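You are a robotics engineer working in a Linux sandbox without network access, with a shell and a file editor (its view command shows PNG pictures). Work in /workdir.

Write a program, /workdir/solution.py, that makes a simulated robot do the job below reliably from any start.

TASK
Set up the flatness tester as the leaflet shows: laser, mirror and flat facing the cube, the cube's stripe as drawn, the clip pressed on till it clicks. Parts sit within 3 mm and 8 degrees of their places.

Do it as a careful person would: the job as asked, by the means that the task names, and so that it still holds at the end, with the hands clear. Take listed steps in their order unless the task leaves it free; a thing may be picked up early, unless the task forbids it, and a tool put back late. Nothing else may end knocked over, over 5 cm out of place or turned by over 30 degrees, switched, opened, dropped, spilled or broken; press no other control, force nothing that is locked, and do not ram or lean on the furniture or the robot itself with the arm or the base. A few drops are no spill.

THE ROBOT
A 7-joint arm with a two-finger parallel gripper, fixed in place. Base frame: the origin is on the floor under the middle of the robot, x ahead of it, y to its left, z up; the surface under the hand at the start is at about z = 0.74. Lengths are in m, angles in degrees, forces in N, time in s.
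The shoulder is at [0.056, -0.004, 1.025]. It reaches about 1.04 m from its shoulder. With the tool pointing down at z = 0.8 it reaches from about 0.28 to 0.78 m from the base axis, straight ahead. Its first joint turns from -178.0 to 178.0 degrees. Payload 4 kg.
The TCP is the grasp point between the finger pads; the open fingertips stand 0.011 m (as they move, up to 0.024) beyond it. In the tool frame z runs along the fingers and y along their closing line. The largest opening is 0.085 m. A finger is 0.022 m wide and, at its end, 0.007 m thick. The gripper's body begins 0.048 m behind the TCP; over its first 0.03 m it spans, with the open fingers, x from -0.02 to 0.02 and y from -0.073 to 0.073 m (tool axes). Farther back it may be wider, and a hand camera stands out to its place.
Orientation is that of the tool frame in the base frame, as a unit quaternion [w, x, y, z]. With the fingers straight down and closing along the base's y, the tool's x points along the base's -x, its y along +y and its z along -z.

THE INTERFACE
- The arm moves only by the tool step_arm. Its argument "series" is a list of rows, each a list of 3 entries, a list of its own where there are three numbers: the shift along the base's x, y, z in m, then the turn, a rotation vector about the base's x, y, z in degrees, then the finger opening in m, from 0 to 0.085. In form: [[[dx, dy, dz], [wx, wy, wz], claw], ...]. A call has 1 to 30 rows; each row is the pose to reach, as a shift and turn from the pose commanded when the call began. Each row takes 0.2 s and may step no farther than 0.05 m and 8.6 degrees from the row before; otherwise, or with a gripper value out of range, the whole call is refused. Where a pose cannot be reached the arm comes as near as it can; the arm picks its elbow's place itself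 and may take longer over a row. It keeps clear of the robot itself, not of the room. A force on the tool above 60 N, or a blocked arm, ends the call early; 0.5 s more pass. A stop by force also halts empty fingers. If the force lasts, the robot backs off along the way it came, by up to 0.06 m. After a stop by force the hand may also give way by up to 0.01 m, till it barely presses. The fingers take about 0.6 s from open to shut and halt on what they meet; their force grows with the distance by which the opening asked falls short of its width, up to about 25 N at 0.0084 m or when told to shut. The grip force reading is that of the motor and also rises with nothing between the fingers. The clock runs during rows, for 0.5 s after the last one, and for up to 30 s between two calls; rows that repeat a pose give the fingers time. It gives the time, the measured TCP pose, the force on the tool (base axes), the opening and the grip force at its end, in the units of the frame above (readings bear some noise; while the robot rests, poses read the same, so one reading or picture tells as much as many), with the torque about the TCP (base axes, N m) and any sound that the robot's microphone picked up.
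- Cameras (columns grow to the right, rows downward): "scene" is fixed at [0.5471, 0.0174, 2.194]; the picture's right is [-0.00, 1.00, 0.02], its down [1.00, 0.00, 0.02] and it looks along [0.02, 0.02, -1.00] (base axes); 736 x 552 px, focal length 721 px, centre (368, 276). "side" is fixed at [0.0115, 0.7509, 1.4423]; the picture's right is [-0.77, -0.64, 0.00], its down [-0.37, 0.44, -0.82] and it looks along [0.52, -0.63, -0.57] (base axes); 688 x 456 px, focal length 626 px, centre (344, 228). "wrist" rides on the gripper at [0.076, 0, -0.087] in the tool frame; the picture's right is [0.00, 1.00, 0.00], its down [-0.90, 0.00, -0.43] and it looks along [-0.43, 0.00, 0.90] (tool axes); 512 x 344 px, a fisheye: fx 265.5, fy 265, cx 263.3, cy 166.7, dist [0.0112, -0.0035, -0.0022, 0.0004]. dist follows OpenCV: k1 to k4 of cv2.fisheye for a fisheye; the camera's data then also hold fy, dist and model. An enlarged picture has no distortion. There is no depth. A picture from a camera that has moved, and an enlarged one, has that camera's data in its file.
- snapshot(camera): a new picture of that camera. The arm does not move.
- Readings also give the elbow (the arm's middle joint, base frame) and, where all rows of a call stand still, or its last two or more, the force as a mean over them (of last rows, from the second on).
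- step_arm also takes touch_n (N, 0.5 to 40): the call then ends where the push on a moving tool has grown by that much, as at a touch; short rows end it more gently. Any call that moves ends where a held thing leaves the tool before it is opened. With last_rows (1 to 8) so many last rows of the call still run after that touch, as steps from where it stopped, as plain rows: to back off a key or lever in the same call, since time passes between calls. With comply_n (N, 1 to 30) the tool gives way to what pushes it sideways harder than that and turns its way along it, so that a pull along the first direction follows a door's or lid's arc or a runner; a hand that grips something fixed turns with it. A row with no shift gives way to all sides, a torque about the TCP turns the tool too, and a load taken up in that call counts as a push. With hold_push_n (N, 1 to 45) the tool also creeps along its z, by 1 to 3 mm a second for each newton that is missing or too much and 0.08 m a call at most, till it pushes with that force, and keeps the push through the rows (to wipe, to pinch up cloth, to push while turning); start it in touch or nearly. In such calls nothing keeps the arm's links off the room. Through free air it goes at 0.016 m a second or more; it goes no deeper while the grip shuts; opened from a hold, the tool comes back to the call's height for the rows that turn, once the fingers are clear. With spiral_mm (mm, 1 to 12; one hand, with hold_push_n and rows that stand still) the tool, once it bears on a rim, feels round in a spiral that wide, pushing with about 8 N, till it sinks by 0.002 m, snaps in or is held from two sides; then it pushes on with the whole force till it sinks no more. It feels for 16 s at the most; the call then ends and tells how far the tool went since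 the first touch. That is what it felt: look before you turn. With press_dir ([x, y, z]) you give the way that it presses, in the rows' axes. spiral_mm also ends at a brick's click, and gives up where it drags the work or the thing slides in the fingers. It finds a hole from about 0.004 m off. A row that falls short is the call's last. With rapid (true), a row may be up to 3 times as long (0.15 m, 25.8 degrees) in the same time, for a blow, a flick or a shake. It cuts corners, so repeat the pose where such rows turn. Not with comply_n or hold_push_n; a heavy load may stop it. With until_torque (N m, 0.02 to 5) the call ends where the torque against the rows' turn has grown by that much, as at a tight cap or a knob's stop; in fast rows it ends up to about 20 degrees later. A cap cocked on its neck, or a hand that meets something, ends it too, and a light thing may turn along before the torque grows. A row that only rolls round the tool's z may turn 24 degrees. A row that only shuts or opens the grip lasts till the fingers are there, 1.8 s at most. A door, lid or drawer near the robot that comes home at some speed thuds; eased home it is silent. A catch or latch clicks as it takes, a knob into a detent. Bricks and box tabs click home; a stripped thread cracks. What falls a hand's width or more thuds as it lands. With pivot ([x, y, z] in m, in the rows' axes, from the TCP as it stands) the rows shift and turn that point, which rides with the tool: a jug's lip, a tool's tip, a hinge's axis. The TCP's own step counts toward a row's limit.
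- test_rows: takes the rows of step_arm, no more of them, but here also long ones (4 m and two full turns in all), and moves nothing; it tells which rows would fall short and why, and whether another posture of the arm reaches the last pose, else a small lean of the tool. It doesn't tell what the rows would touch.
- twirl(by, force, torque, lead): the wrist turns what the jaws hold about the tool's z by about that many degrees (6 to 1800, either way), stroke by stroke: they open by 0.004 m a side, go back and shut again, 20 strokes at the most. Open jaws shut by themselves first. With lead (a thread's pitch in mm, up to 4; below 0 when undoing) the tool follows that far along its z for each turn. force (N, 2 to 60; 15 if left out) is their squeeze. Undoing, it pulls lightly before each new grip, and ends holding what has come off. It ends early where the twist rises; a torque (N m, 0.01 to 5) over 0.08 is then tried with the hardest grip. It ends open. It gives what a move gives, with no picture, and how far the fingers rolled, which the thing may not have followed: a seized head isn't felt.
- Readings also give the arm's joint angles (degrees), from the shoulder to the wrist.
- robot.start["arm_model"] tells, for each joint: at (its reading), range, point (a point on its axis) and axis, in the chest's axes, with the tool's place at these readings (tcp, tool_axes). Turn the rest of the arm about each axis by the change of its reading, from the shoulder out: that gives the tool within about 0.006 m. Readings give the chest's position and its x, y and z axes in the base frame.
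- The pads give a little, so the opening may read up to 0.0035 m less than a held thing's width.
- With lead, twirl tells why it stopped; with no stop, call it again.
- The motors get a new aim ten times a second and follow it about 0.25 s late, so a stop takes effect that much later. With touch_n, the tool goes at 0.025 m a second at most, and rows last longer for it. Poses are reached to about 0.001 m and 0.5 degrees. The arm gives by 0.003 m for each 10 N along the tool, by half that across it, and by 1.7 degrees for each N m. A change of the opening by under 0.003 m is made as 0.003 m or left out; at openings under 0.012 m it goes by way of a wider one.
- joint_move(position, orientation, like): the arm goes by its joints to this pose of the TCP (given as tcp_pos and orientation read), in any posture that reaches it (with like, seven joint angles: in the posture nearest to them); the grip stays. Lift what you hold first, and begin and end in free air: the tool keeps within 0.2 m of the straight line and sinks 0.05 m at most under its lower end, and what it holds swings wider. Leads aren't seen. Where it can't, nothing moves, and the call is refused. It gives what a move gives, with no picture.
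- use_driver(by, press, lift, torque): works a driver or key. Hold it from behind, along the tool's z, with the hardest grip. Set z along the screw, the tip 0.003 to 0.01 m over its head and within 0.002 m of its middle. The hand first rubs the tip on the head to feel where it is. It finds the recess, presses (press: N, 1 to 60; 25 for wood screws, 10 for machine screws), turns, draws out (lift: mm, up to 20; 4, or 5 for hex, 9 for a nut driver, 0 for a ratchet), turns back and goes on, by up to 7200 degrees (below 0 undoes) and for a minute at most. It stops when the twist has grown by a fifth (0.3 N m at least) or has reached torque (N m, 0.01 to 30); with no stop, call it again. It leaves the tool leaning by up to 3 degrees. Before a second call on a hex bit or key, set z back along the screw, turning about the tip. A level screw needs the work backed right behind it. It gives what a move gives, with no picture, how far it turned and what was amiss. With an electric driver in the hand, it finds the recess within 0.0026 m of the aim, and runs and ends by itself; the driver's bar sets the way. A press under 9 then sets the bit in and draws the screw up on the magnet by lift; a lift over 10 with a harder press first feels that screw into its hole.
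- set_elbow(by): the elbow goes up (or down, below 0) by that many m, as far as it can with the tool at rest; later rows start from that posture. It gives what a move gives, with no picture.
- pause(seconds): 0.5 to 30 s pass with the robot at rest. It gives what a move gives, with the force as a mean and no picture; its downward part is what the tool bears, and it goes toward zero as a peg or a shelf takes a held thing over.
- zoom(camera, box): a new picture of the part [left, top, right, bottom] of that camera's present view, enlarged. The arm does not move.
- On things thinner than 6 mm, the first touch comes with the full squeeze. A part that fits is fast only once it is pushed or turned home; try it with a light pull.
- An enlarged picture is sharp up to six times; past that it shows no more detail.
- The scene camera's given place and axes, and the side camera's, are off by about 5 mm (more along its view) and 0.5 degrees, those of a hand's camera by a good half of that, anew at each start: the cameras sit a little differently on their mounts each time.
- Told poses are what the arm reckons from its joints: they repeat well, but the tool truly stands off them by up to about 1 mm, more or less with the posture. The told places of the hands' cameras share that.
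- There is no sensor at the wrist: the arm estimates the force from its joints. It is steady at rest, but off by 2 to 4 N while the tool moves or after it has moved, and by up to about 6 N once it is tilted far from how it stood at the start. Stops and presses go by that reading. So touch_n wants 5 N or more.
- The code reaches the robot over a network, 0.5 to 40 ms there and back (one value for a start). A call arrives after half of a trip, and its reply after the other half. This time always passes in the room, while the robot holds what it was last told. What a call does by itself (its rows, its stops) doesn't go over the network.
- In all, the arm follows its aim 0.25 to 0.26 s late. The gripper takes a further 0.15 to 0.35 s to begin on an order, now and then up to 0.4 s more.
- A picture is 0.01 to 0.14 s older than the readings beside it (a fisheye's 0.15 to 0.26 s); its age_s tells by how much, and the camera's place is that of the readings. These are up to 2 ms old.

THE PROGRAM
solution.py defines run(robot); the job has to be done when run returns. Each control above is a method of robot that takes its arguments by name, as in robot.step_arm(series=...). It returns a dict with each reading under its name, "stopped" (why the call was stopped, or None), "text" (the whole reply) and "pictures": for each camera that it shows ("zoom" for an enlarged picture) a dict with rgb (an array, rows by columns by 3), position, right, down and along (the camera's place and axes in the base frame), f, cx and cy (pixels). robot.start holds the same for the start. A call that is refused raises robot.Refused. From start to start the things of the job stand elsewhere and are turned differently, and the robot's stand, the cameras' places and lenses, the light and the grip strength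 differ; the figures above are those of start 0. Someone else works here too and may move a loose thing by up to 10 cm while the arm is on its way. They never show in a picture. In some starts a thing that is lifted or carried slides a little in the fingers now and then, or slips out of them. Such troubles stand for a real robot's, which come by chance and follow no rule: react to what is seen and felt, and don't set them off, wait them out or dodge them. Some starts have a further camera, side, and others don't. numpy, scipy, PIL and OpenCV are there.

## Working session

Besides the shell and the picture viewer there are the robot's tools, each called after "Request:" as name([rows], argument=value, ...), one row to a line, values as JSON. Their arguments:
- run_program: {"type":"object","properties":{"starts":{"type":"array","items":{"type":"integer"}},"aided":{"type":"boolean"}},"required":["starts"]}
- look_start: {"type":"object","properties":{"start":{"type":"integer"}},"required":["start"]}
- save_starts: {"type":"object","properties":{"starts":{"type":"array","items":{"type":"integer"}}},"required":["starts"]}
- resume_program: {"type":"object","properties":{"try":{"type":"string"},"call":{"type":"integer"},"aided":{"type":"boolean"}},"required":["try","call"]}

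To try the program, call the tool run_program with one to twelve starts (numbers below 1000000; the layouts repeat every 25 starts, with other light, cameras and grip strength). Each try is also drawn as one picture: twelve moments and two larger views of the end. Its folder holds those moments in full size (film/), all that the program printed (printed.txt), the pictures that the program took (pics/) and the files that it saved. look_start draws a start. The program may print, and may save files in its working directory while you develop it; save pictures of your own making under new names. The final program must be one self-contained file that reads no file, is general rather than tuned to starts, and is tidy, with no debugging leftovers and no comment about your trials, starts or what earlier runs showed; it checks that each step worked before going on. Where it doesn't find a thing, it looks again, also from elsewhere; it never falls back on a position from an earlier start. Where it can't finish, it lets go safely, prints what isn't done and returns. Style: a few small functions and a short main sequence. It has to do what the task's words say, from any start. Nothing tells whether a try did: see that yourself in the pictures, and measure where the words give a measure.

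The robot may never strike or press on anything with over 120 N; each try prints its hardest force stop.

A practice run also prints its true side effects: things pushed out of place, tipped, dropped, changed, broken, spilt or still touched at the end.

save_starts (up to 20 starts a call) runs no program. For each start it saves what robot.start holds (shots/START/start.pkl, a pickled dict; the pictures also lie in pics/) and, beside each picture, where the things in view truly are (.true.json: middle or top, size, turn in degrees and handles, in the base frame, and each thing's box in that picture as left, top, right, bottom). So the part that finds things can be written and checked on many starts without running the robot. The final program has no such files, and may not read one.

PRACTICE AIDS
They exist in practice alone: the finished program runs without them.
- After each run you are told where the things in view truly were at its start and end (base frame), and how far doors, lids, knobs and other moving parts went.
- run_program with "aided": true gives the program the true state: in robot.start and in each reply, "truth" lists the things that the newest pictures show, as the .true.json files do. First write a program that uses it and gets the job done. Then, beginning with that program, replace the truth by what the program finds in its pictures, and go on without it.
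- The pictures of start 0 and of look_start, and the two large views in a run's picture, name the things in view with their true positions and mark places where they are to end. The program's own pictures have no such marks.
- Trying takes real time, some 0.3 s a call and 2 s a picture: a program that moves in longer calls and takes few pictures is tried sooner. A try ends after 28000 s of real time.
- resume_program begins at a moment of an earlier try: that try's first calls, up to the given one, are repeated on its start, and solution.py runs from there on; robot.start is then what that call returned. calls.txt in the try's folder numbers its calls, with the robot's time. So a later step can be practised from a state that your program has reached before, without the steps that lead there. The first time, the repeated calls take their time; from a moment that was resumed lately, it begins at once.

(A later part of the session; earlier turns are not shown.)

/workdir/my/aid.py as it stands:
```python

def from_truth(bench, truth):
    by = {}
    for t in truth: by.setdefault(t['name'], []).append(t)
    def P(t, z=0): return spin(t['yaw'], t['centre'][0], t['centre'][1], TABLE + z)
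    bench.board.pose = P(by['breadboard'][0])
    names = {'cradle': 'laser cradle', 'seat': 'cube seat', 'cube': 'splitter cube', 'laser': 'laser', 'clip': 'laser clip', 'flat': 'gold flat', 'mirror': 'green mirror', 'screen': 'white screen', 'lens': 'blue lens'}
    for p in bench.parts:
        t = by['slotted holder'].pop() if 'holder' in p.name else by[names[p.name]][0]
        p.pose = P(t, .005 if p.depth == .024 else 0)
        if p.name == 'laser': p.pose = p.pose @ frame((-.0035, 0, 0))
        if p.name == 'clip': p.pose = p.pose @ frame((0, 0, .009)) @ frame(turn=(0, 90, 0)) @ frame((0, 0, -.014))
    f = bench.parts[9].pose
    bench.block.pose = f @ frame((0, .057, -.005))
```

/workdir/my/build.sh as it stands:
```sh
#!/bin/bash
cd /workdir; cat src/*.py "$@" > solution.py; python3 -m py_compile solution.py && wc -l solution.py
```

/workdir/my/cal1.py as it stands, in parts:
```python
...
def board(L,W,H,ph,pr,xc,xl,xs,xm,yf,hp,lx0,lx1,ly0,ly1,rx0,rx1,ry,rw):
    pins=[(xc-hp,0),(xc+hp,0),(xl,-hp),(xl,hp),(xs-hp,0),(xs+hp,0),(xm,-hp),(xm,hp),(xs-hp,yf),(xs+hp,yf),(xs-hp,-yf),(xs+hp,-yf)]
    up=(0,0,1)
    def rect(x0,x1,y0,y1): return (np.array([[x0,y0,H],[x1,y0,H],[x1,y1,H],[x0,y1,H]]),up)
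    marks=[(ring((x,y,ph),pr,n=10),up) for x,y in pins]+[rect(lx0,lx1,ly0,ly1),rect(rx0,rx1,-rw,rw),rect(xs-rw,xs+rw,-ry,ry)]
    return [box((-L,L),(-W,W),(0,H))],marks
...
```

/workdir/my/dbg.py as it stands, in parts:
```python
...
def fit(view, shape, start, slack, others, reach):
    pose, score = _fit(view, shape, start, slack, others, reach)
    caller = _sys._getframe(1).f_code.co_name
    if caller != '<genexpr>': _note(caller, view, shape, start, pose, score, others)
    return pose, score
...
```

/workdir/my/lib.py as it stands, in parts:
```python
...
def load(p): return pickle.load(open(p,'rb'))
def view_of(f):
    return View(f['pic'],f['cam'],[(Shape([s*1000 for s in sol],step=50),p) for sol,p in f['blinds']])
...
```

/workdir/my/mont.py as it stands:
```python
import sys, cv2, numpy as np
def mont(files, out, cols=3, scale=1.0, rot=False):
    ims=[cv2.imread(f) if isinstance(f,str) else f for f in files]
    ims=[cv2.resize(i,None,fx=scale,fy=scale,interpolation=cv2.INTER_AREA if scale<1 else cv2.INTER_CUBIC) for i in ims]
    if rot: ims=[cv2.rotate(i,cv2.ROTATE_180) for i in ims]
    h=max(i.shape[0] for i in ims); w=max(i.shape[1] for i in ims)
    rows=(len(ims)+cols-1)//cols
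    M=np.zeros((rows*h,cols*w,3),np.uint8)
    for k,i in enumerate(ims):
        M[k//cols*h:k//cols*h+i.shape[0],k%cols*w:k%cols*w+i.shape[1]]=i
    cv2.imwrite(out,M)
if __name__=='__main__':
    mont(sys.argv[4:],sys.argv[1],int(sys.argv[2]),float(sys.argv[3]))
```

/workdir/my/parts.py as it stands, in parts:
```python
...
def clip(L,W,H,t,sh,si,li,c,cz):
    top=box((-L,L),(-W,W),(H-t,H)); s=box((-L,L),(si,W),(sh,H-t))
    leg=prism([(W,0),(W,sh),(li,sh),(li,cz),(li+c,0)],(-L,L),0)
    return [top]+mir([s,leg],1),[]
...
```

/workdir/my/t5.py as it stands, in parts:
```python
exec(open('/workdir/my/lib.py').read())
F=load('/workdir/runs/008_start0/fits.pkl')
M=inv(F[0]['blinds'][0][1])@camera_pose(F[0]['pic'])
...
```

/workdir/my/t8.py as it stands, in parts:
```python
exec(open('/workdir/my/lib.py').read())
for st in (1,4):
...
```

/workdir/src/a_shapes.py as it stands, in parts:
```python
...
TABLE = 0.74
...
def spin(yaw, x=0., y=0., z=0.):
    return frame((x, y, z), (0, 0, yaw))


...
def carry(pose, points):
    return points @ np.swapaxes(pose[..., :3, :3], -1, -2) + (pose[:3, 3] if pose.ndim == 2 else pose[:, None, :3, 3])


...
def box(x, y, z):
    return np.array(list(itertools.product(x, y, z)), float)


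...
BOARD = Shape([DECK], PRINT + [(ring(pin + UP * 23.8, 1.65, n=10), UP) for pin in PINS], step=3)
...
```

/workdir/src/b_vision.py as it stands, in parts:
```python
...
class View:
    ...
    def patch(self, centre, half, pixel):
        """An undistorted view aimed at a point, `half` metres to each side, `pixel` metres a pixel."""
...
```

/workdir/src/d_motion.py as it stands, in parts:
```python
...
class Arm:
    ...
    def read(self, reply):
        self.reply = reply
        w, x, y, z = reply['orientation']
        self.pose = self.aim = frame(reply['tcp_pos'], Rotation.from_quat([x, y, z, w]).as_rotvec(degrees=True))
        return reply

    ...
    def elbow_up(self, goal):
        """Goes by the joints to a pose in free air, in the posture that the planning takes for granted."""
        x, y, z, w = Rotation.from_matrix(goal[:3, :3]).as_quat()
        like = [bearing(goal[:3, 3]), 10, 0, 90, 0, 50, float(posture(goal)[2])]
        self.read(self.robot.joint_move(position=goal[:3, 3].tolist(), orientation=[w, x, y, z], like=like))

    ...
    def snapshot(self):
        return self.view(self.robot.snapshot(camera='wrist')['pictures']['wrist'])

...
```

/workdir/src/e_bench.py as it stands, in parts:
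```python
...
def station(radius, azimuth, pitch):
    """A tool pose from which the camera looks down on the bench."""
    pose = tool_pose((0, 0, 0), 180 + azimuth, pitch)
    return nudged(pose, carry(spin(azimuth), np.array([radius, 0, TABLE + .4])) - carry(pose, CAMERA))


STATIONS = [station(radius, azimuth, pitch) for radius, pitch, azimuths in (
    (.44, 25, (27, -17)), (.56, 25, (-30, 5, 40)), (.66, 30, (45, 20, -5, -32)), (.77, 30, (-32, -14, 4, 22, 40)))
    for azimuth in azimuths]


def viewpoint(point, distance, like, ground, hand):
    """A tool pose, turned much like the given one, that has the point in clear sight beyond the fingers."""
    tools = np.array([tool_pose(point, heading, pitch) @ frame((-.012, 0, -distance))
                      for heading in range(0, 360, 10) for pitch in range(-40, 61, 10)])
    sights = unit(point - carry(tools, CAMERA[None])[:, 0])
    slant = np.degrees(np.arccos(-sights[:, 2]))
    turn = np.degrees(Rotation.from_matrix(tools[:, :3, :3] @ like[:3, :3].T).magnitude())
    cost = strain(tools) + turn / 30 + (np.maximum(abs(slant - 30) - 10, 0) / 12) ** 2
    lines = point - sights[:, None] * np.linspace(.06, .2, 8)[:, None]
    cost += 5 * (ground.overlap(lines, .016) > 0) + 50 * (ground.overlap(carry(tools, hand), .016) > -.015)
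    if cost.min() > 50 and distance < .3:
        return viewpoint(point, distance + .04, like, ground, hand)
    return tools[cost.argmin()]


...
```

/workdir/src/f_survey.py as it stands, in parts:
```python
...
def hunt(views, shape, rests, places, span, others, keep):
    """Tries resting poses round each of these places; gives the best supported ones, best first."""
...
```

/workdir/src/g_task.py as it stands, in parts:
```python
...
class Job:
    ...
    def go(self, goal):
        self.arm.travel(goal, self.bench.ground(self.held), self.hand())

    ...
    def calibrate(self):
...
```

View /workdir/my/m1.png

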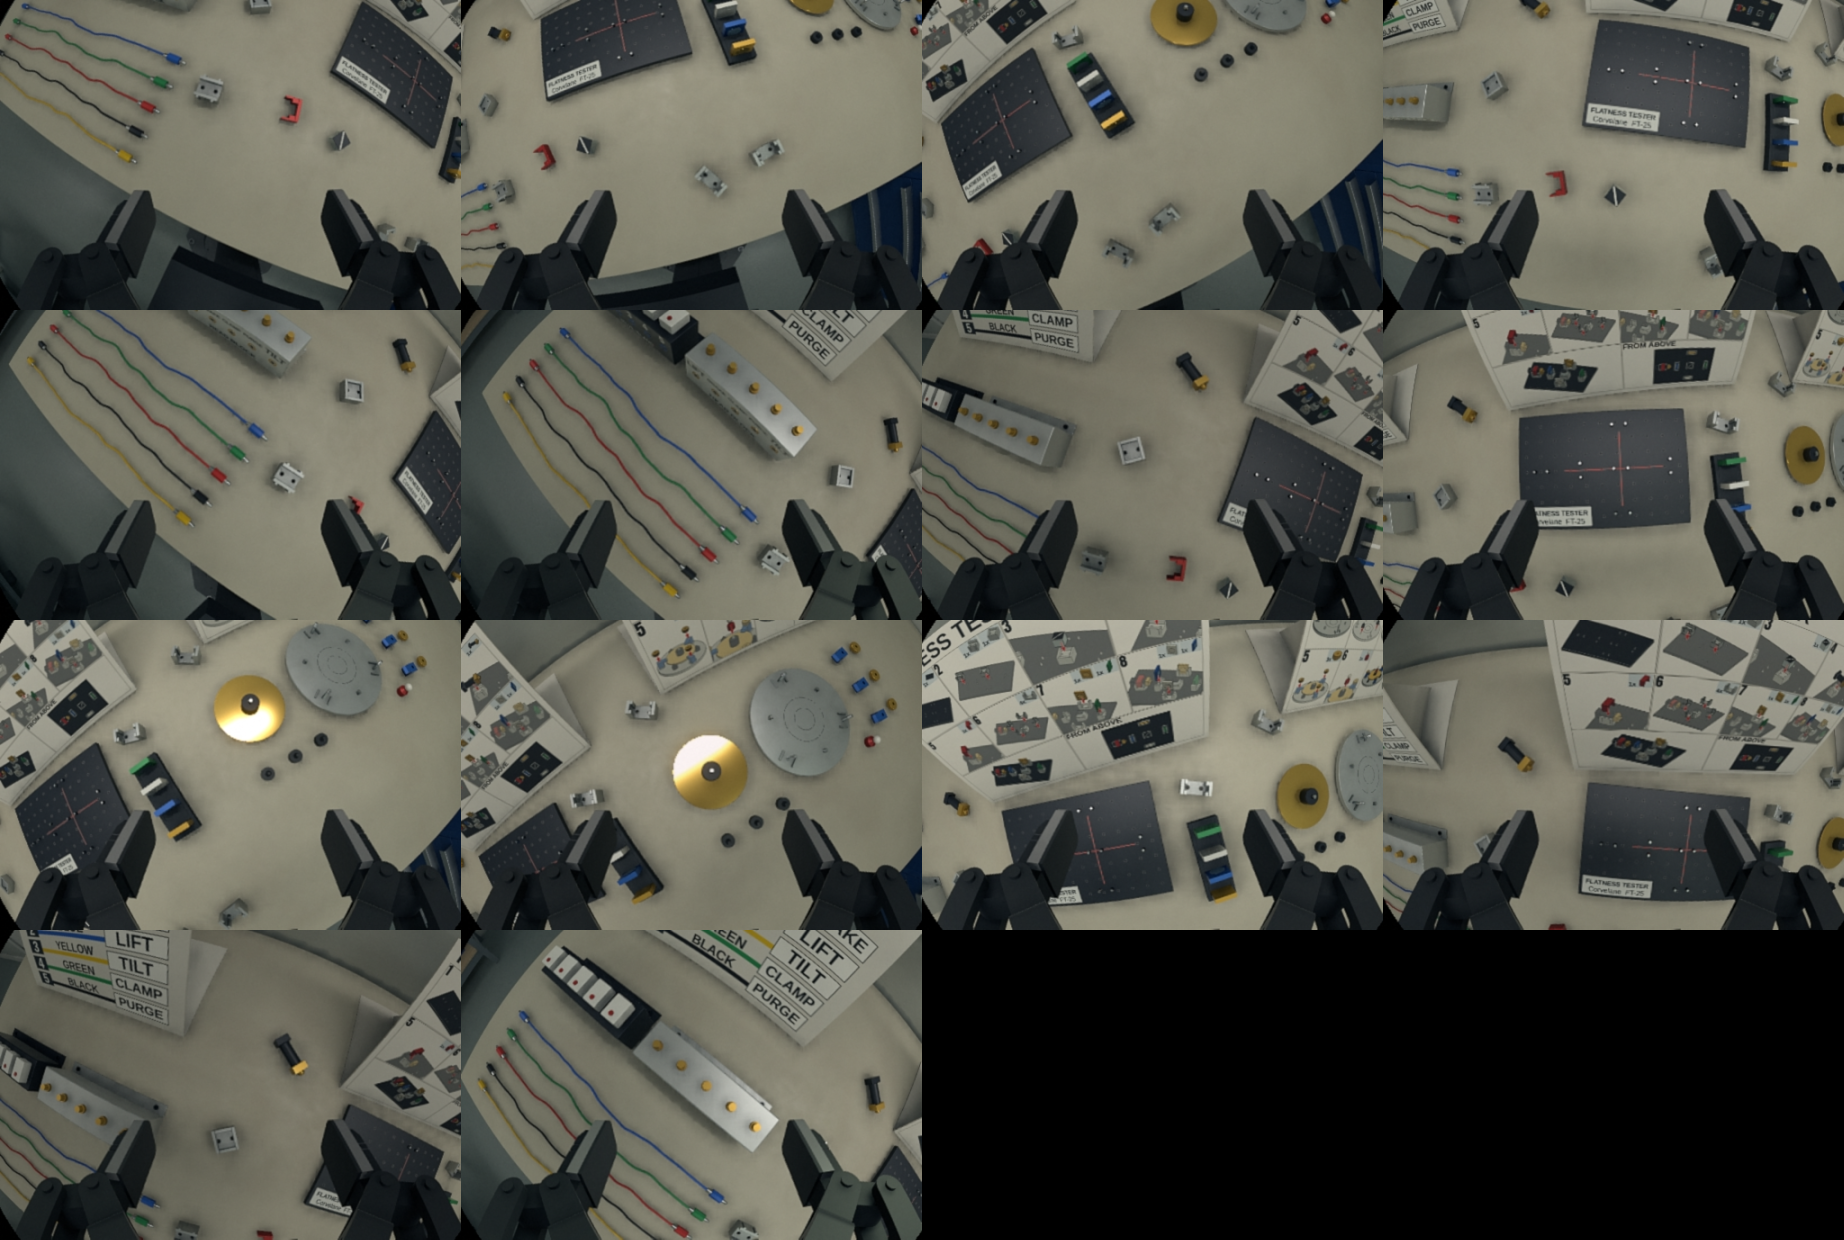

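```bash
cd /workdir; cat > my/t9.py <<'E'
exec(open('/workdir/my/lib.py').read())
F=load('/workdir/runs/008_start0/fits.pkl')
ims=[]
for n in (15,16,19,43,47,51,55,46):
    f=[x for x in F if x['n']==n][0]; v=view_of(f); sh=globals()[f['name']]
    p=v.patch(carry(f['pose'],sh.middle),sh.radius*1.05,sh.radius*1.05/160)
    ims.append(np.clip(255*(p.rgb[...,::-1]/255.)**.7,0,255).astype(np.uint8)); print(n,f['name'],v.rgb.shape,f['score'])
mont(ims,'/workdir/my/m1.png',4,1)
E
python3 my/t9.py
```

```text
15 CUBE (512, 512, 3) 0.9637096774193549
16 CUBE (512, 512, 3) 0.8190045248868778
19 LASER (512, 512, 3) 0.7936507936507936
43 FACED_PLATE (512, 512, 3) 0.968944099378882
47 FACED_PLATE (512, 512, 3) 0.968944099378882
51 CLEAR_PLATE (512, 512, 3) 0.8368200836820083
55 CLEAR_PLATE (512, 512, 3) 0.9662447257383966
46 FACED_PLATE (512, 512, 3) 0.930635838150289
```

View /workdir/my/m1.png

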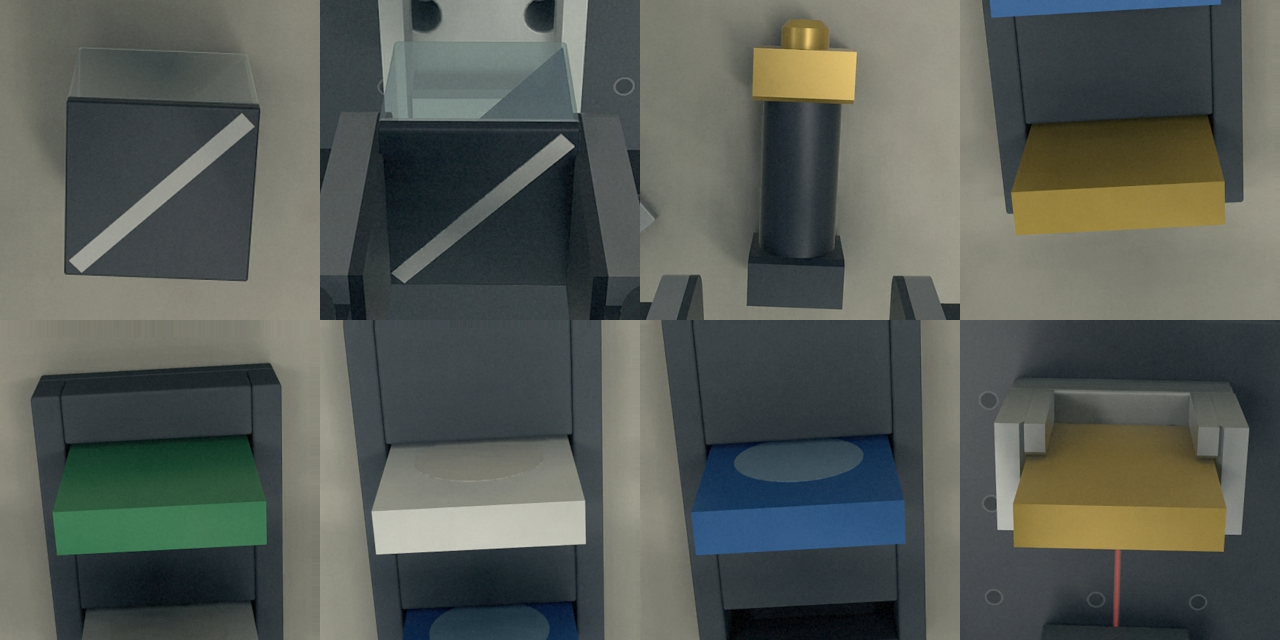

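```bash
cd /workdir; python3 - <<'E'
import re
p='src/e_bench.py'; s=open(p).read()
old=s[s.index('STATIONS = ['):s.index('def viewpoint')]
new='''STATIONS = [station(radius, azimuth, pitch) for radius, pitch, azimuths in (
    (.44, 20, (35, 5, -25)), (.56, 25, (-35, -10, 15, 42)), (.66, 35, (52, 25, 0, -22, -42)),
    (.77, 40, (-42, -24, -6, 12, 30, 48))) for azimuth in azimuths]


'''
open(p,'w').write(s.replace(old,new))
E
cat > my/r3.py <<'E'

def run(robot):
    job = Job(robot); arm, bench = job.arm, job.bench
    try:
        truth = robot.start['truth']
        truth = truth if isinstance(truth, list) else truth['things']
        told = arm.mount
        arm.elbow_up(STATIONS[0])
        views = []; V = []
        bench.clutter[:] = TABLE + .07
        for s in STATIONS:
            job.go(s); v = arm.snapshot(); V.append(v); views.append(dict(pic=v.picture, tool=arm.pose))
        r = hunt(V, BOARD, [spin(y, 0, 0, TABLE) for y in range(0, 360, 5)], box((.45, .7), (-.25, 0, .25), [TABLE]), .14, (), 6)
        bench.board.pose = r[0][1]
        n = len(_LOG)
        job.calibrate(); print([round(a, 2) for a, _ in r[:3]], [round(f['score'], 2) for f in _LOG[n:]])
    except Trouble as e:
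        print('TROUBLE', e)
    finally:
        _pk.dump(dict(views=views, mount=arm.mount, told=told, board=bench.board.pose, truth=truth), open('survey.pkl', 'wb'))
E
sed -i "s/if caller != '<genexpr>'/if caller not in ('<genexpr>', 'support')/" my/dbg.py
my/build.sh my/dbg.py my/r3.py
```

```text
1039 solution.py
```

Request:
run_program(starts=[0,1,2,3,4,5,6,7,8,9,10,11], aided=true)

```text
start 0: the program ran to its end; ended at 69 s after 49 calls; force stops 0; side effects: none; picture: runs/012_start0/film.png
truly, at the start (base frame, m): breadboard middle [0.466, 0.089, 0.752], turned 149.0 degrees; slotted holder middle [0.395, -0.151, 0.757], turned 130.0 degrees; gold flat middle [0.573, -0.115, 0.768], turned -86.0 degrees; slotted holder middle [0.696, 0.024, 0.757], turned 72.0 degrees; blue lens middle [0.61, -0.112, 0.768], turned -86.0 degrees; slotted holder middle [0.556, -0.193, 0.757], turned -87.0 degrees; white screen middle [0.648, -0.11, 0.768], turned -86.0 degrees; slotted holder middle [0.739, -0.191, 0.757], turned -45.0 degrees; green mirror middle [0.686, -0.107, 0.768], turned -86.0 degrees; cube seat middle [0.681, 0.112, 0.753], turned -77.0 degrees; splitter cube middle [0.673, 0.305, 0.752], turned -22.0 degrees; laser cradle middle [0.589, 0.315, 0.756], turned -68.0 degrees; laser middle [0.652, 0.48, 0.752], turned 48.0 degrees; laser clip middle [0.515, 0.318, 0.749], turned 153.0 degrees; slotted block middle [0.629, -0.111, 0.749], turned -86.0 degrees
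truly, at the end (base frame, m): breadboard middle [0.466, 0.089, 0.752], turned 149.0 degrees; slotted holder middle [0.395, -0.151, 0.757], turned 130.0 degrees; gold flat middle [0.573, -0.115, 0.768], turned -86.0 degrees; slotted holder middle [0.696, 0.024, 0.757], turned 72.0 degrees; blue lens middle [0.61, -0.112, 0.768], turned -86.0 degrees; slotted holder middle [0.556, -0.193, 0.757], turned -87.0 degrees; white screen middle [0.648, -0.11, 0.768], turned -86.0 degrees; slotted holder middle [0.739, -0.191, 0.757], turned -45.0 degrees; green mirror middle [0.686, -0.107, 0.768], turned -86.0 degrees; cube seat middle [0.681, 0.112, 0.753], turned -77.0 degrees; splitter cube middle [0.673, 0.305, 0.752], turned -22.0 degrees; laser cradle middle [0.589, 0.315, 0.756], turned -68.0 degrees; laser middle [0.652, 0.48, 0.752], turned 48.0 degrees; laser clip middle [0.515, 0.318, 0.749], turned 153.0 degrees; slotted block middle [0.629, -0.111, 0.749], turned -86.0 degrees; disk rest middle [0.505, -0.305, 0.752], turned 90.0 degrees
[np.float64(0.63), np.float64(0.63), np.float64(0.11)] [np.float64(0.97), np.float64(0.94), np.float64(0.97), np.float64(0.95), np.float64(0.97), np.float64(0.97)]

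start 1: the program ran to its end; ended at 69 s after 49 calls; force stops 0; side effects: none; picture: runs/012_start1/film.png
truly, at the start (base frame, m): breadboard middle [0.676, -0.031, 0.752], turned -92.0 degrees; slotted holder middle [0.367, -0.133, 0.757], turned 31.0 degrees; gold flat middle [0.554, -0.244, 0.768], turned -88.0 degrees; slotted holder middle [0.736, -0.242, 0.757], turned 70.0 degrees; blue lens middle [0.592, -0.243, 0.768], turned -88.0 degrees; slotted holder middle [0.382, -0.231, 0.757], turned 102.0 degrees; white screen middle [0.63, -0.242, 0.768], turned -88.0 degrees; slotted holder middle [0.811, -0.398, 0.757], turned 53.0 degrees; green mirror middle [0.668, -0.241, 0.768], turned -88.0 degrees; cube seat middle [0.648, 0.281, 0.753], turned 125.0 degrees; splitter cube middle [0.482, 0.05, 0.752], turned -33.0 degrees; laser cradle middle [0.457, 0.28, 0.756], turned 98.0 degrees; laser middle [0.812, 0.232, 0.752], turned -128.0 degrees; laser clip middle [0.49, 0.148, 0.749], turned -77.0 degrees; slotted block middle [0.611, -0.243, 0.749], turned -88.0 degrees; disk rest middle [0.555, -0.405, 0.752], turned 90.0 degrees
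truly, at the end (base frame, m): breadboard middle [0.676, -0.031, 0.752], turned -92.0 degrees; slotted holder middle [0.367, -0.133, 0.757], turned 31.0 degrees; gold flat middle [0.554, -0.244, 0.768], turned -88.0 degrees; slotted holder middle [0.736, -0.242, 0.757], turned 70.0 degrees; blue lens middle [0.592, -0.243, 0.768], turned -88.0 degrees; slotted holder middle [0.382, -0.231, 0.757], turned 102.0 degrees; white screen middle [0.63, -0.242, 0.768], turned -88.0 degrees; slotted holder middle [0.811, -0.398, 0.757], turned 53.0 degrees; green mirror middle [0.668, -0.241, 0.768], turned -88.0 degrees; cube seat middle [0.648, 0.281, 0.753], turned 125.0 degrees; splitter cube middle [0.482, 0.05, 0.752], turned -33.0 degrees; laser cradle middle [0.457, 0.28, 0.756], turned 98.0 degrees; laser middle [0.812, 0.232, 0.752], turned -128.0 degrees; laser clip middle [0.49, 0.148, 0.749], turned -77.0 degrees; slotted block middle [0.611, -0.243, 0.749], turned -88.0 degrees; leaflet middle [0.9, -0.075, 0.873], turned -88.0 degrees
[np.float64(0.42), np.float64(0.41), np.float64(0.15)] [np.float64(0.96), np.float64(0.96), np.float64(0.88), np.float64(0.96), np.float64(0.95), np.float64(0.97)]

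start 2: the program ran to its end; ended at 66 s after 49 calls; force stops 0; side effects: none; picture: runs/012_start2/film.png
truly, at the start (base frame, m): breadboard middle [0.735, 0.033, 0.752], turned -90.0 degrees; slotted holder middle [0.658, -0.234, 0.757], turned 100.0 degrees; gold flat middle [0.669, -0.149, 0.768], turned -96.0 degrees; slotted holder middle [0.548, -0.043, 0.757], turned -82.0 degrees; blue lens middle [0.706, -0.153, 0.768], turned -96.0 degrees; slotted holder middle [0.614, -0.155, 0.757], turned 66.0 degrees; white screen middle [0.744, -0.157, 0.768], turned -96.0 degrees; slotted holder middle [0.772, -0.285, 0.757], turned 93.0 degrees; green mirror middle [0.782, -0.161, 0.768], turned -96.0 degrees; cube seat middle [0.476, 0.161, 0.753], turned -74.0 degrees; splitter cube middle [0.661, 0.211, 0.752], turned 82.0 degrees; laser cradle middle [0.757, 0.343, 0.756], turned 161.0 degrees; laser middle [0.564, 0.334, 0.752], turned 121.0 degrees; laser clip middle [0.538, 0.028, 0.749], turned 120.0 degrees
truly, at the end (base frame, m): breadboard middle [0.735, 0.033, 0.752], turned -90.0 degrees; slotted holder middle [0.658, -0.234, 0.757], turned 100.0 degrees; gold flat middle [0.669, -0.149, 0.768], turned -96.0 degrees; slotted holder middle [0.548, -0.043, 0.757], turned -82.0 degrees; blue lens middle [0.706, -0.153, 0.768], turned -96.0 degrees; slotted holder middle [0.614, -0.155, 0.757], turned 66.0 degrees; white screen middle [0.744, -0.157, 0.768], turned -96.0 degrees; slotted holder middle [0.772, -0.285, 0.757], turned 93.0 degrees; green mirror middle [0.782, -0.161, 0.768], turned -96.0 degrees; cube seat middle [0.476, 0.161, 0.753], turned -74.0 degrees; splitter cube middle [0.661, 0.211, 0.752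], turned 82.0 degrees; laser cradle middle [0.757, 0.343, 0.756], turned 161.0 degrees; laser middle [0.564, 0.334, 0.752], turned 121.0 degrees; laser clip middle [0.538, 0.028, 0.749], turned 120.0 degrees; slotted block middle [0.725, -0.155, 0.749], turned -96.0 degrees; leaflet middle [0.969, -0.003, 0.873], turned -89.0 degrees
[np.float64(0.61), np.float64(0.61), np.float64(0.28)] [np.float64(0.97), np.float64(0.95), np.float64(0.86), np.float64(0.97), np.float64(0.94), np.float64(0.97)]

start 3: the program ran to its end; ended at 70 s after 49 calls; force stops 0; side effects: none; picture: runs/012_start3/film.png
truly, at the start (base frame, m): breadboard middle [0.682, 0.102, 0.752], turned -88.0 degrees; slotted holder middle [0.507, 0.087, 0.757], turned -102.0 degrees; gold flat middle [0.623, -0.113, 0.768], turned -87.0 degrees; slotted holder middle [0.497, -0.159, 0.757], turned -155.0 degrees; blue lens middle [0.661, -0.111, 0.768], turned -87.0 degrees; slotted holder middle [0.555, -0.228, 0.757], turned 167.0 degrees; white screen middle [0.699, -0.109, 0.768], turned -87.0 degrees; slotted holder middle [0.768, -0.188, 0.757], turned 151.0 degrees; green mirror middle [0.737, -0.107, 0.768], turned -87.0 degrees; cube seat middle [0.592, 0.455, 0.753], turned 89.0 degrees; splitter cube middle [0.503, 0.358, 0.752], turned 74.0 degrees; laser cradle middle [0.444, 0.051, 0.756], turned 109.0 degrees; laser middle [0.766, 0.389, 0.752], turned 169.0 degrees; laser clip middle [0.764, 0.326, 0.749], turned 125.0 degrees; slotted block middle [0.68, -0.11, 0.749], turned -87.0 degrees; disk rest middle [0.555, -0.305, 0.752], turned 90.0 degrees
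truly, at the end (base frame, m): breadboard middle [0.682, 0.102, 0.752], turned -88.0 degrees; slotted holder middle [0.507, 0.087, 0.757], turned -102.0 degrees; gold flat middle [0.623, -0.113, 0.768], turned -87.0 degrees; slotted holder middle [0.497, -0.159, 0.757], turned -155.0 degrees; blue lens middle [0.661, -0.111, 0.768], turned -87.0 degrees; slotted holder middle [0.555, -0.228, 0.757], turned 167.0 degrees; white screen middle [0.699, -0.109, 0.768], turned -87.0 degrees; slotted holder middle [0.768, -0.188, 0.757], turned 151.0 degrees; green mirror middle [0.737, -0.107, 0.768], turned -87.0 degrees; cube seat middle [0.592, 0.455, 0.753], turned 89.0 degrees; splitter cube middle [0.503, 0.358, 0.752], turned 74.0 degrees; laser cradle middle [0.444, 0.051, 0.756], turned 109.0 degrees; laser middle [0.766, 0.389, 0.752], turned 169.0 degrees; laser clip middle [0.764, 0.326, 0.749], turned 125.0 degrees; slotted block middle [0.68, -0.11, 0.749], turned -87.0 degrees; leaflet middle [0.913, 0.072, 0.873], turned -88.0 degrees
[np.float64(0.57), np.float64(0.36), np.float64(0.29)] [np.float64(0.97), np.float64(0.96), np.float64(0.97), np.float64(0.96), np.float64(0.95), np.float64(0.96)]

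start 4: the program ran to its end; ended at 69 s after 49 calls; force stops 0; side effects: none; picture: runs/012_start4/film.png
truly, at the start (base frame, m): breadboard middle [0.509, 0.029, 0.752], turned 174.0 degrees; slotted holder middle [0.782, -0.211, 0.757], turned 46.0 degrees; gold flat middle [0.573, -0.129, 0.768], turned -97.0 degrees; slotted holder middle [0.436, -0.138, 0.757], turned 22.0 degrees; blue lens middle [0.611, -0.133, 0.768], turned -97.0 degrees; slotted holder middle [0.735, 0.088, 0.757], turned 81.0 degrees; white screen middle [0.649, -0.138, 0.768], turned -97.0 degrees; slotted holder middle [0.735, -0.032, 0.757], turned -125.0 degrees; green mirror middle [0.686, -0.142, 0.768], turned -97.0 degrees; cube seat middle [0.41, 0.214, 0.753], turned 110.0 degrees; splitter cube middle [0.759, 0.185, 0.752], turned 67.0 degrees; laser cradle middle [0.68, 0.182, 0.756], turned -126.0 degrees; laser middle [0.609, 0.272, 0.752], turned 108.0 degrees; laser clip middle [0.808, 0.353, 0.749], turned 121.0 degrees; blue plug middle [0.483, 0.413, 0.747], turned 0.0 degrees; green plug middle [0.436, 0.413, 0.747], turned 0.0 degrees
truly, at the end (base frame, m): breadboard middle [0.509, 0.029, 0.752], turned 174.0 degrees; slotted holder middle [0.782, -0.211, 0.757], turned 46.0 degrees; gold flat middle [0.573, -0.129, 0.768], turned -97.0 degrees; slotted holder middle [0.436, -0.138, 0.757], turned 22.0 degrees; blue lens middle [0.611, -0.133, 0.768], turned -97.0 degrees; slotted holder middle [0.735, 0.088, 0.757], turned 81.0 degrees; white screen middle [0.649, -0.138, 0.768], turned -97.0 degrees; slotted holder middle [0.735, -0.032, 0.757], turned -125.0 degrees; green mirror middle [0.686, -0.142, 0.768], turned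 -97.0 degrees; cube seat middle [0.41, 0.214, 0.753], turned 110.0 degrees; splitter cube middle [0.759, 0.185, 0.752], turned 67.0 degrees; laser cradle middle [0.68, 0.182, 0.756], turned -126.0 degrees; laser middle [0.609, 0.272, 0.752], turned 108.0 degrees; laser clip middle [0.808, 0.353, 0.749], turned 121.0 degrees; slotted block middle [0.63, -0.136, 0.749], turned -97.0 degrees; disk rest middle [0.555, -0.355, 0.752], turned 90.0 degrees
[np.float64(0.67), np.float64(0.63), np.float64(0.15)] [np.float64(0.91), np.float64(0.87), np.float64(0.91), np.float64(0.9), np.float64(0.96), np.float64(0.84)]

start 5: the program ran to its end; ended at 66 s after 49 calls; force stops 0; side effects: none; picture: runs/012_start5/film.png
truly, at the start (base frame, m): breadboard middle [0.589, 0.223, 0.752], turned -87.0 degrees; slotted holder middle [0.729, 0.059, 0.757], turned 115.0 degrees; gold flat middle [0.563, 0.033, 0.768], turned -88.0 degrees; slotted holder middle [0.769, -0.039, 0.757], turned 6.0 degrees; blue lens middle [0.601, 0.034, 0.768], turned -88.0 degrees; slotted holder middle [0.567, -0.085, 0.757], turned 137.0 degrees; white screen middle [0.639, 0.036, 0.768], turned -88.0 degrees; slotted holder middle [0.817, -0.099, 0.757], turned -11.0 degrees; green mirror middle [0.677, 0.037, 0.768], turned -88.0 degrees; cube seat middle [0.447, 0.471, 0.753], turned -100.0 degrees; splitter cube middle [0.367, 0.524, 0.752], turned 169.0 degrees; laser cradle middle [0.688, 0.578, 0.756], turned -167.0 degrees; laser middle [0.605, 0.46, 0.752], turned 1.0 degrees; laser clip middle [0.434, 0.253, 0.749], turned -111.0 degrees; disk rest middle [0.505, -0.21, 0.752], turned 90.0 degrees; disk rest middle [0.505, -0.155, 0.752], turned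 90.0 degrees
truly, at the end (base frame, m): breadboard middle [0.589, 0.223, 0.752], turned -87.0 degrees; slotted holder middle [0.729, 0.059, 0.757], turned 115.0 degrees; gold flat middle [0.563, 0.033, 0.768], turned -88.0 degrees; slotted holder middle [0.769, -0.039, 0.757], turned 6.0 degrees; blue lens middle [0.601, 0.034, 0.768], turned -88.0 degrees; slotted holder middle [0.567, -0.085, 0.757], turned 137.0 degrees; white screen middle [0.639, 0.036, 0.768], turned -88.0 degrees; slotted holder middle [0.817, -0.099, 0.757], turned -11.0 degrees; green mirror middle [0.677, 0.037, 0.768], turned -88.0 degrees; cube seat middle [0.447, 0.471, 0.753], turned -100.0 degrees; splitter cube middle [0.367, 0.524, 0.752], turned 169.0 degrees; laser cradle middle [0.688, 0.578, 0.756], turned -167.0 degrees; laser middle [0.605, 0.46, 0.752], turned 1.0 degrees; laser clip middle [0.434, 0.253, 0.749], turned -111.0 degrees; slotted block middle [0.62, 0.035, 0.749], turned -88.0 degrees; leaflet middle [0.869, 0.235, 0.873], turned -90.0 degrees
[np.float64(0.68), np.float64(0.62), np.float64(0.42)] [np.float64(0.97), np.float64(0.97), np.float64(0.86), np.float64(0.96), np.float64(0.96), np.float64(0.98)]

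start 6: the program ran to its end; ended at 70 s after 49 calls; force stops 0; side effects: none; picture: runs/012_start6/film.png
truly, at the start (base frame, m): breadboard middle [0.719, -0.027, 0.752], turned -93.0 degrees; slotted holder middle [0.885, -0.224, 0.757], turned -48.0 degrees; gold flat middle [0.62, -0.231, 0.768], turned -88.0 degrees; slotted holder middle [0.646, -0.33, 0.757], turned 180.0 degrees; blue lens middle [0.658, -0.229, 0.768], turned -88.0 degrees; slotted holder middle [0.783, -0.299, 0.757], turned 21.0 degrees; white screen middle [0.696, -0.228, 0.768], turned -88.0 degrees; slotted holder middle [0.449, -0.207, 0.757], turned 80.0 degrees; green mirror middle [0.734, -0.227, 0.768], turned -88.0 degrees; cube seat middle [0.773, 0.186, 0.753], turned -134.0 degrees; splitter cube middle [0.566, 0.057, 0.752], turned 114.0 degrees; laser cradle middle [0.49, -0.08, 0.756], turned 57.0 degrees; laser middle [0.562, 0.254, 0.752], turned 90.0 degrees; laser clip middle [0.557, 0.169, 0.749], turned 124.0 degrees; disk rest middle [0.605, -0.405, 0.752], turned 90.0 degrees; disk rest middle [0.605, -0.46, 0.752], turned 90.0 degrees
truly, at the end (base frame, m): breadboard middle [0.719, -0.027, 0.752], turned -93.0 degrees; slotted holder middle [0.885, -0.224, 0.757], turned -48.0 degrees; gold flat middle [0.62, -0.231, 0.768], turned -88.0 degrees; slotted holder middle [0.646, -0.33, 0.757], turned 180.0 degrees; blue lens middle [0.658, -0.229, 0.768], turned -88.0 degrees; slotted holder middle [0.783, -0.299, 0.757], turned 21.0 degrees; white screen middle [0.696, -0.228, 0.768], turned -88.0 degrees; slotted holder middle [0.449, -0.207, 0.757], turned 80.0 degrees; green mirror middle [0.734, -0.227, 0.768], turned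 -88.0 degrees; cube seat middle [0.773, 0.186, 0.753], turned -134.0 degrees; splitter cube middle [0.566, 0.057, 0.752], turned 114.0 degrees; laser cradle middle [0.49, -0.08, 0.756], turned 57.0 degrees; laser middle [0.562, 0.254, 0.752], turned 90.0 degrees; laser clip middle [0.557, 0.169, 0.749], turned 124.0 degrees; slotted block middle [0.677, -0.229, 0.749], turned -88.0 degrees; disk rest middle [0.605, -0.405, 0.752], turned 90.0 degrees
[np.float64(0.62), np.float64(0.62), np.float64(0.3)] [np.float64(0.97), np.float64(0.94), np.float64(0.89), np.float64(0.97), np.float64(0.95), np.float64(0.97)]

start 7: the program ran to its end; ended at 68 s after 49 calls; force stops 0; side effects: none; picture: runs/012_start7/film.png
truly, at the start (base frame, m): breadboard middle [0.627, 0.152, 0.752], turned -92.0 degrees; slotted holder middle [0.69, -0.116, 0.757], turned 38.0 degrees; gold flat middle [0.496, -0.041, 0.768], turned -110.0 degrees; slotted holder middle [0.829, -0.085, 0.757], turned 142.0 degrees; blue lens middle [0.532, -0.053, 0.768], turned -110.0 degrees; slotted holder middle [0.369, -0.043, 0.757], turned -179.0 degrees; white screen middle [0.568, -0.066, 0.768], turned -110.0 degrees; slotted holder middle [0.432, 0.068, 0.757], turned 119.0 degrees; green mirror middle [0.604, -0.079, 0.768], turned -110.0 degrees; cube seat middle [0.676, 0.462, 0.753], turned -176.0 degrees; splitter cube middle [0.447, 0.436, 0.752], turned -138.0 degrees; laser cradle middle [0.471, 0.365, 0.756], turned -34.0 degrees; laser middle [0.587, 0.42, 0.752], turned 145.0 degrees; laser clip middle [0.437, 0.16, 0.749], turned -70.0 degrees; disk rest middle [0.505, -0.255, 0.752], turned 90.0 degrees; disk rest middle [0.505, -0.31, 0.752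], turned 90.0 degrees
truly, at the end (base frame, m): breadboard middle [0.627, 0.152, 0.752], turned -92.0 degrees; slotted holder middle [0.69, -0.116, 0.757], turned 38.0 degrees; gold flat middle [0.496, -0.041, 0.768], turned -110.0 degrees; slotted holder middle [0.829, -0.085, 0.757], turned 142.0 degrees; blue lens middle [0.532, -0.053, 0.768], turned -110.0 degrees; slotted holder middle [0.369, -0.043, 0.757], turned -179.0 degrees; white screen middle [0.568, -0.066, 0.768], turned -110.0 degrees; slotted holder middle [0.432, 0.068, 0.757], turned 119.0 degrees; green mirror middle [0.604, -0.079, 0.768], turned -110.0 degrees; cube seat middle [0.676, 0.462, 0.753], turned -176.0 degrees; splitter cube middle [0.447, 0.436, 0.752], turned -138.0 degrees; laser cradle middle [0.471, 0.365, 0.756], turned -34.0 degrees; laser middle [0.587, 0.42, 0.752], turned 145.0 degrees; laser clip middle [0.437, 0.16, 0.749], turned -70.0 degrees; slotted block middle [0.55, -0.06, 0.749], turned -110.0 degrees; leaflet middle [0.856, 0.169, 0.873], turned -93.0 degrees
[np.float64(0.61), np.float64(0.61), np.float64(0.13)] [np.float64(0.96), np.float64(0.97), np.float64(0.97), np.float64(0.96), np.float64(0.96), np.float64(0.97)]

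start 8: the program ran to its end; ended at 70 s after 49 calls; force stops 0; side effects: none; picture: runs/012_start8/film.png
truly, at the start (base frame, m): breadboard middle [0.638, 0.08, 0.752], turned -94.0 degrees; slotted holder middle [0.482, -0.148, 0.757], turned 12.0 degrees; gold flat middle [0.551, -0.171, 0.768], turned -79.0 degrees; slotted holder middle [0.462, 0.071, 0.757], turned 143.0 degrees; blue lens middle [0.588, -0.164, 0.768], turned -79.0 degrees; slotted holder middle [0.785, -0.015, 0.757], turned 68.0 degrees; white screen middle [0.626, -0.156, 0.768], turned -79.0 degrees; slotted holder middle [0.779, 0.14, 0.757], turned 83.0 degrees; green mirror middle [0.663, -0.149, 0.768], turned -79.0 degrees; cube seat middle [0.41, 0.215, 0.753], turned 150.0 degrees; splitter cube middle [0.506, 0.353, 0.752], turned 133.0 degrees; laser cradle middle [0.596, 0.334, 0.756], turned -52.0 degrees; laser middle [0.746, 0.377, 0.752], turned 65.0 degrees; laser clip middle [0.565, 0.403, 0.749], turned -103.0 degrees; black plug middle [0.342, 0.463, 0.747], turned 0.0 degrees; yellow plug middle [0.295, 0.463, 0.747], turned 0.0 degrees
truly, at the end (base frame, m): breadboard middle [0.638, 0.08, 0.752], turned -94.0 degrees; slotted holder middle [0.482, -0.148, 0.757], turned 12.0 degrees; gold flat middle [0.551, -0.171, 0.768], turned -79.0 degrees; slotted holder middle [0.462, 0.071, 0.757], turned 143.0 degrees; blue lens middle [0.588, -0.164, 0.768], turned -79.0 degrees; slotted holder middle [0.785, -0.015, 0.757], turned 68.0 degrees; white screen middle [0.626, -0.156, 0.768], turned -79.0 degrees; slotted holder middle [0.779, 0.14, 0.757], turned 83.0 degrees; green mirror middle [0.663, -0.149, 0.768], turned -79.0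 degrees; cube seat middle [0.41, 0.215, 0.753], turned 150.0 degrees; splitter cube middle [0.506, 0.353, 0.752], turned 133.0 degrees; laser cradle middle [0.596, 0.334, 0.756], turned -52.0 degrees; laser middle [0.746, 0.377, 0.752], turned 65.0 degrees; laser clip middle [0.565, 0.403, 0.749], turned -103.0 degrees; slotted block middle [0.607, -0.16, 0.749], turned -79.0 degrees; leaflet middle [0.919, 0.085, 0.873], turned -90.0 degrees
[np.float64(0.62), np.float64(0.62), np.float64(0.16)] [np.float64(0.97), np.float64(0.97), np.float64(0.9), np.float64(0.97), np.float64(0.96), np.float64(0.97)]

start 9: the program ran to its end; ended at 71 s after 49 calls; force stops 0; side effects: none; picture: runs/012_start9/film.png
truly, at the start (base frame, m): breadboard middle [0.618, 0.093, 0.752], turned -99.0 degrees; slotted holder middle [0.414, 0.086, 0.757], turned 83.0 degrees; gold flat middle [0.559, -0.123, 0.768], turned -79.0 degrees; slotted holder middle [0.83, -0.221, 0.757], turned -75.0 degrees; blue lens middle [0.596, -0.116, 0.768], turned -79.0 degrees; slotted holder middle [0.341, -0.068, 0.757], turned 157.0 degrees; white screen middle [0.634, -0.109, 0.768], turned -79.0 degrees; slotted holder middle [0.796, -0.121, 0.757], turned 136.0 degrees; green mirror middle [0.671, -0.102, 0.768], turned -79.0 degrees; cube seat middle [0.507, 0.354, 0.753], turned -83.0 degrees; splitter cube middle [0.686, 0.368, 0.752], turned -112.0 degrees; laser cradle middle [0.441, 0.165, 0.756], turned 93.0 degrees; laser middle [0.615, 0.334, 0.752], turned -13.0 degrees; laser clip middle [0.337, 0.294, 0.749], turned 58.0 degrees; slotted block middle [0.615, -0.113, 0.749], turned -79.0 degrees
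truly, at the end (base frame, m): breadboard middle [0.618, 0.093, 0.752], turned -99.0 degrees; slotted holder middle [0.414, 0.086, 0.757], turned 83.0 degrees; gold flat middle [0.559, -0.123, 0.768], turned -79.0 degrees; slotted holder middle [0.83, -0.221, 0.757], turned -75.0 degrees; blue lens middle [0.596, -0.116, 0.768], turned -79.0 degrees; slotted holder middle [0.341, -0.068, 0.757], turned 157.0 degrees; white screen middle [0.634, -0.109, 0.768], turned -79.0 degrees; slotted holder middle [0.796, -0.121, 0.757], turned 136.0 degrees; green mirror middle [0.671, -0.102, 0.768], turned -79.0 degrees; cube seat middle [0.507, 0.354, 0.753], turned -83.0 degrees; splitter cube middle [0.686, 0.368, 0.752], turned -112.0 degrees; laser cradle middle [0.441, 0.165, 0.756], turned 93.0 degrees; laser middle [0.615, 0.334, 0.752], turned -13.0 degrees; laser clip middle [0.337, 0.294, 0.749], turned 58.0 degrees; slotted block middle [0.615, -0.113, 0.749], turned -79.0 degrees; leaflet middle [0.855, 0.15, 0.873], turned -91.0 degrees
[np.float64(0.58), np.float64(0.58), np.float64(0.25)] [np.float64(0.92), np.float64(0.95), np.float64(0.85), np.float64(0.88), np.float64(0.94), np.float64(0.84)]

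start 10: the program ran to its end; ended at 70 s after 49 calls; force stops 0; side effects: none; picture: runs/012_start10/film.png
truly, at the start (base frame, m): breadboard middle [0.617, 0.102, 0.752], turned -88.0 degrees; slotted holder middle [0.455, 0.073, 0.757], turned 178.0 degrees; gold flat middle [0.503, -0.136, 0.768], turned -110.0 degrees; slotted holder middle [0.394, 0.136, 0.757], turned 77.0 degrees; blue lens middle [0.538, -0.149, 0.768], turned -110.0 degrees; slotted holder middle [0.409, -0.047, 0.757], turned -143.0 degrees; white screen middle [0.574, -0.162, 0.768], turned -110.0 degrees; slotted holder middle [0.37, -0.138, 0.757], turned 70.0 degrees; green mirror middle [0.61, -0.175, 0.768], turned -110.0 degrees; cube seat middle [0.692, 0.418, 0.753], turned -123.0 degrees; splitter cube middle [0.434, 0.262, 0.752], turned 67.0 degrees; laser cradle middle [0.351, 0.231, 0.756], turned 136.0 degrees; laser middle [0.618, 0.322, 0.752], turned -97.0 degrees; laser clip middle [0.758, 0.316, 0.749], turned -11.0 degrees; slotted block middle [0.556, -0.155, 0.749], turned -110.0 degrees; leaflet middle [0.857, 0.02, 0.873], turned -92.0 degrees
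truly, at the end (base frame, m): breadboard middle [0.617, 0.102, 0.752], turned -88.0 degrees; slotted holder middle [0.455, 0.073, 0.757], turned 178.0 degrees; gold flat middle [0.503, -0.136, 0.768], turned -110.0 degrees; slotted holder middle [0.394, 0.136, 0.757], turned 77.0 degrees; blue lens middle [0.538, -0.149, 0.768], turned -110.0 degrees; slotted holder middle [0.409, -0.047, 0.757], turned -143.0 degrees; white screen middle [0.574, -0.162, 0.768], turned -110.0 degrees; slotted holder middle [0.37, -0.138, 0.757], turned 70.0 degrees; green mirror middle [0.61, -0.175, 0.768], turned -110.0 degrees; cube seat middle [0.692, 0.418, 0.753], turned -123.0 degrees; splitter cube middle [0.434, 0.262, 0.752], turned 67.0 degrees; laser cradle middle [0.351, 0.231, 0.756], turned 136.0 degrees; laser middle [0.618, 0.322, 0.752], turned -97.0 degrees; laser clip middle [0.758, 0.316, 0.749], turned -11.0 degrees; leaflet middle [0.857, 0.02, 0.873], turned -92.0 degrees; slotted block middle [0.556, -0.155, 0.749], turned -110.0 degrees
[np.float64(0.53), np.float64(0.53), np.float64(0.13)] [np.float64(0.89), np.float64(0.91), np.float64(0.68), np.float64(0.87), np.float64(0.85), np.float64(0.84)]

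start 11: the program ran to its end; ended at 68 s after 49 calls; force stops 0; side effects: none; picture: runs/012_start11/film.png
truly, at the start (base frame, m): breadboard middle [0.699, 0.142, 0.752], turned -88.0 degrees; slotted holder middle [0.533, -0.037, 0.757], turned -80.0 degrees; gold flat middle [0.65, -0.097, 0.768], turned -87.0 degrees; slotted holder middle [0.823, -0.226, 0.757], turned -74.0 degrees; blue lens middle [0.688, -0.096, 0.768], turned -87.0 degrees; slotted holder middle [0.388, -0.219, 0.757], turned -59.0 degrees; white screen middle [0.726, -0.094, 0.768], turned -87.0 degrees; slotted holder middle [0.47, -0.089, 0.757], turned 14.0 degrees; green mirror middle [0.764, -0.092, 0.768], turned -87.0 degrees; cube seat middle [0.48, 0.284, 0.753], turned -4.0 degrees; splitter cube middle [0.798, 0.389, 0.752], turned -114.0 degrees; laser cradle middle [0.559, 0.523, 0.756], turned 32.0 degrees; laser middle [0.428, 0.178, 0.752], turned -151.0 degrees; laser clip middle [0.528, 0.19, 0.749], turned -48.0 degrees
truly, at the end (base frame, m): breadboard middle [0.699, 0.142, 0.752], turned -88.0 degrees; slotted holder middle [0.533, -0.037, 0.757], turned -80.0 degrees; gold flat middle [0.65, -0.097, 0.768], turned -87.0 degrees; slotted holder middle [0.823, -0.226, 0.757], turned -74.0 degrees; blue lens middle [0.688, -0.096, 0.768], turned -87.0 degrees; slotted holder middle [0.388, -0.219, 0.757], turned -59.0 degrees; white screen middle [0.726, -0.094, 0.768], turned -87.0 degrees; slotted holder middle [0.47, -0.089, 0.757], turned 14.0 degrees; green mirror middle [0.764, -0.092, 0.768], turned -87.0 degrees; cube seat middle [0.48, 0.284, 0.753], turned -4.0 degrees; splitter cube middle [0.798, 0.389, 0.752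], turned -114.0 degrees; laser cradle middle [0.559, 0.523, 0.756], turned 32.0 degrees; laser middle [0.428, 0.178, 0.752], turned -151.0 degrees; laser clip middle [0.528, 0.19, 0.749], turned -48.0 degrees; slotted block middle [0.707, -0.095, 0.749], turned -87.0 degrees; leaflet middle [0.916, 0.126, 0.873], turned -91.0 degrees
[np.float64(0.6), np.float64(0.55), np.float64(0.36)] [np.float64(0.96), np.float64(0.96), np.float64(0.82), np.float64(0.96), np.float64(0.96), np.float64(0.97)]
```

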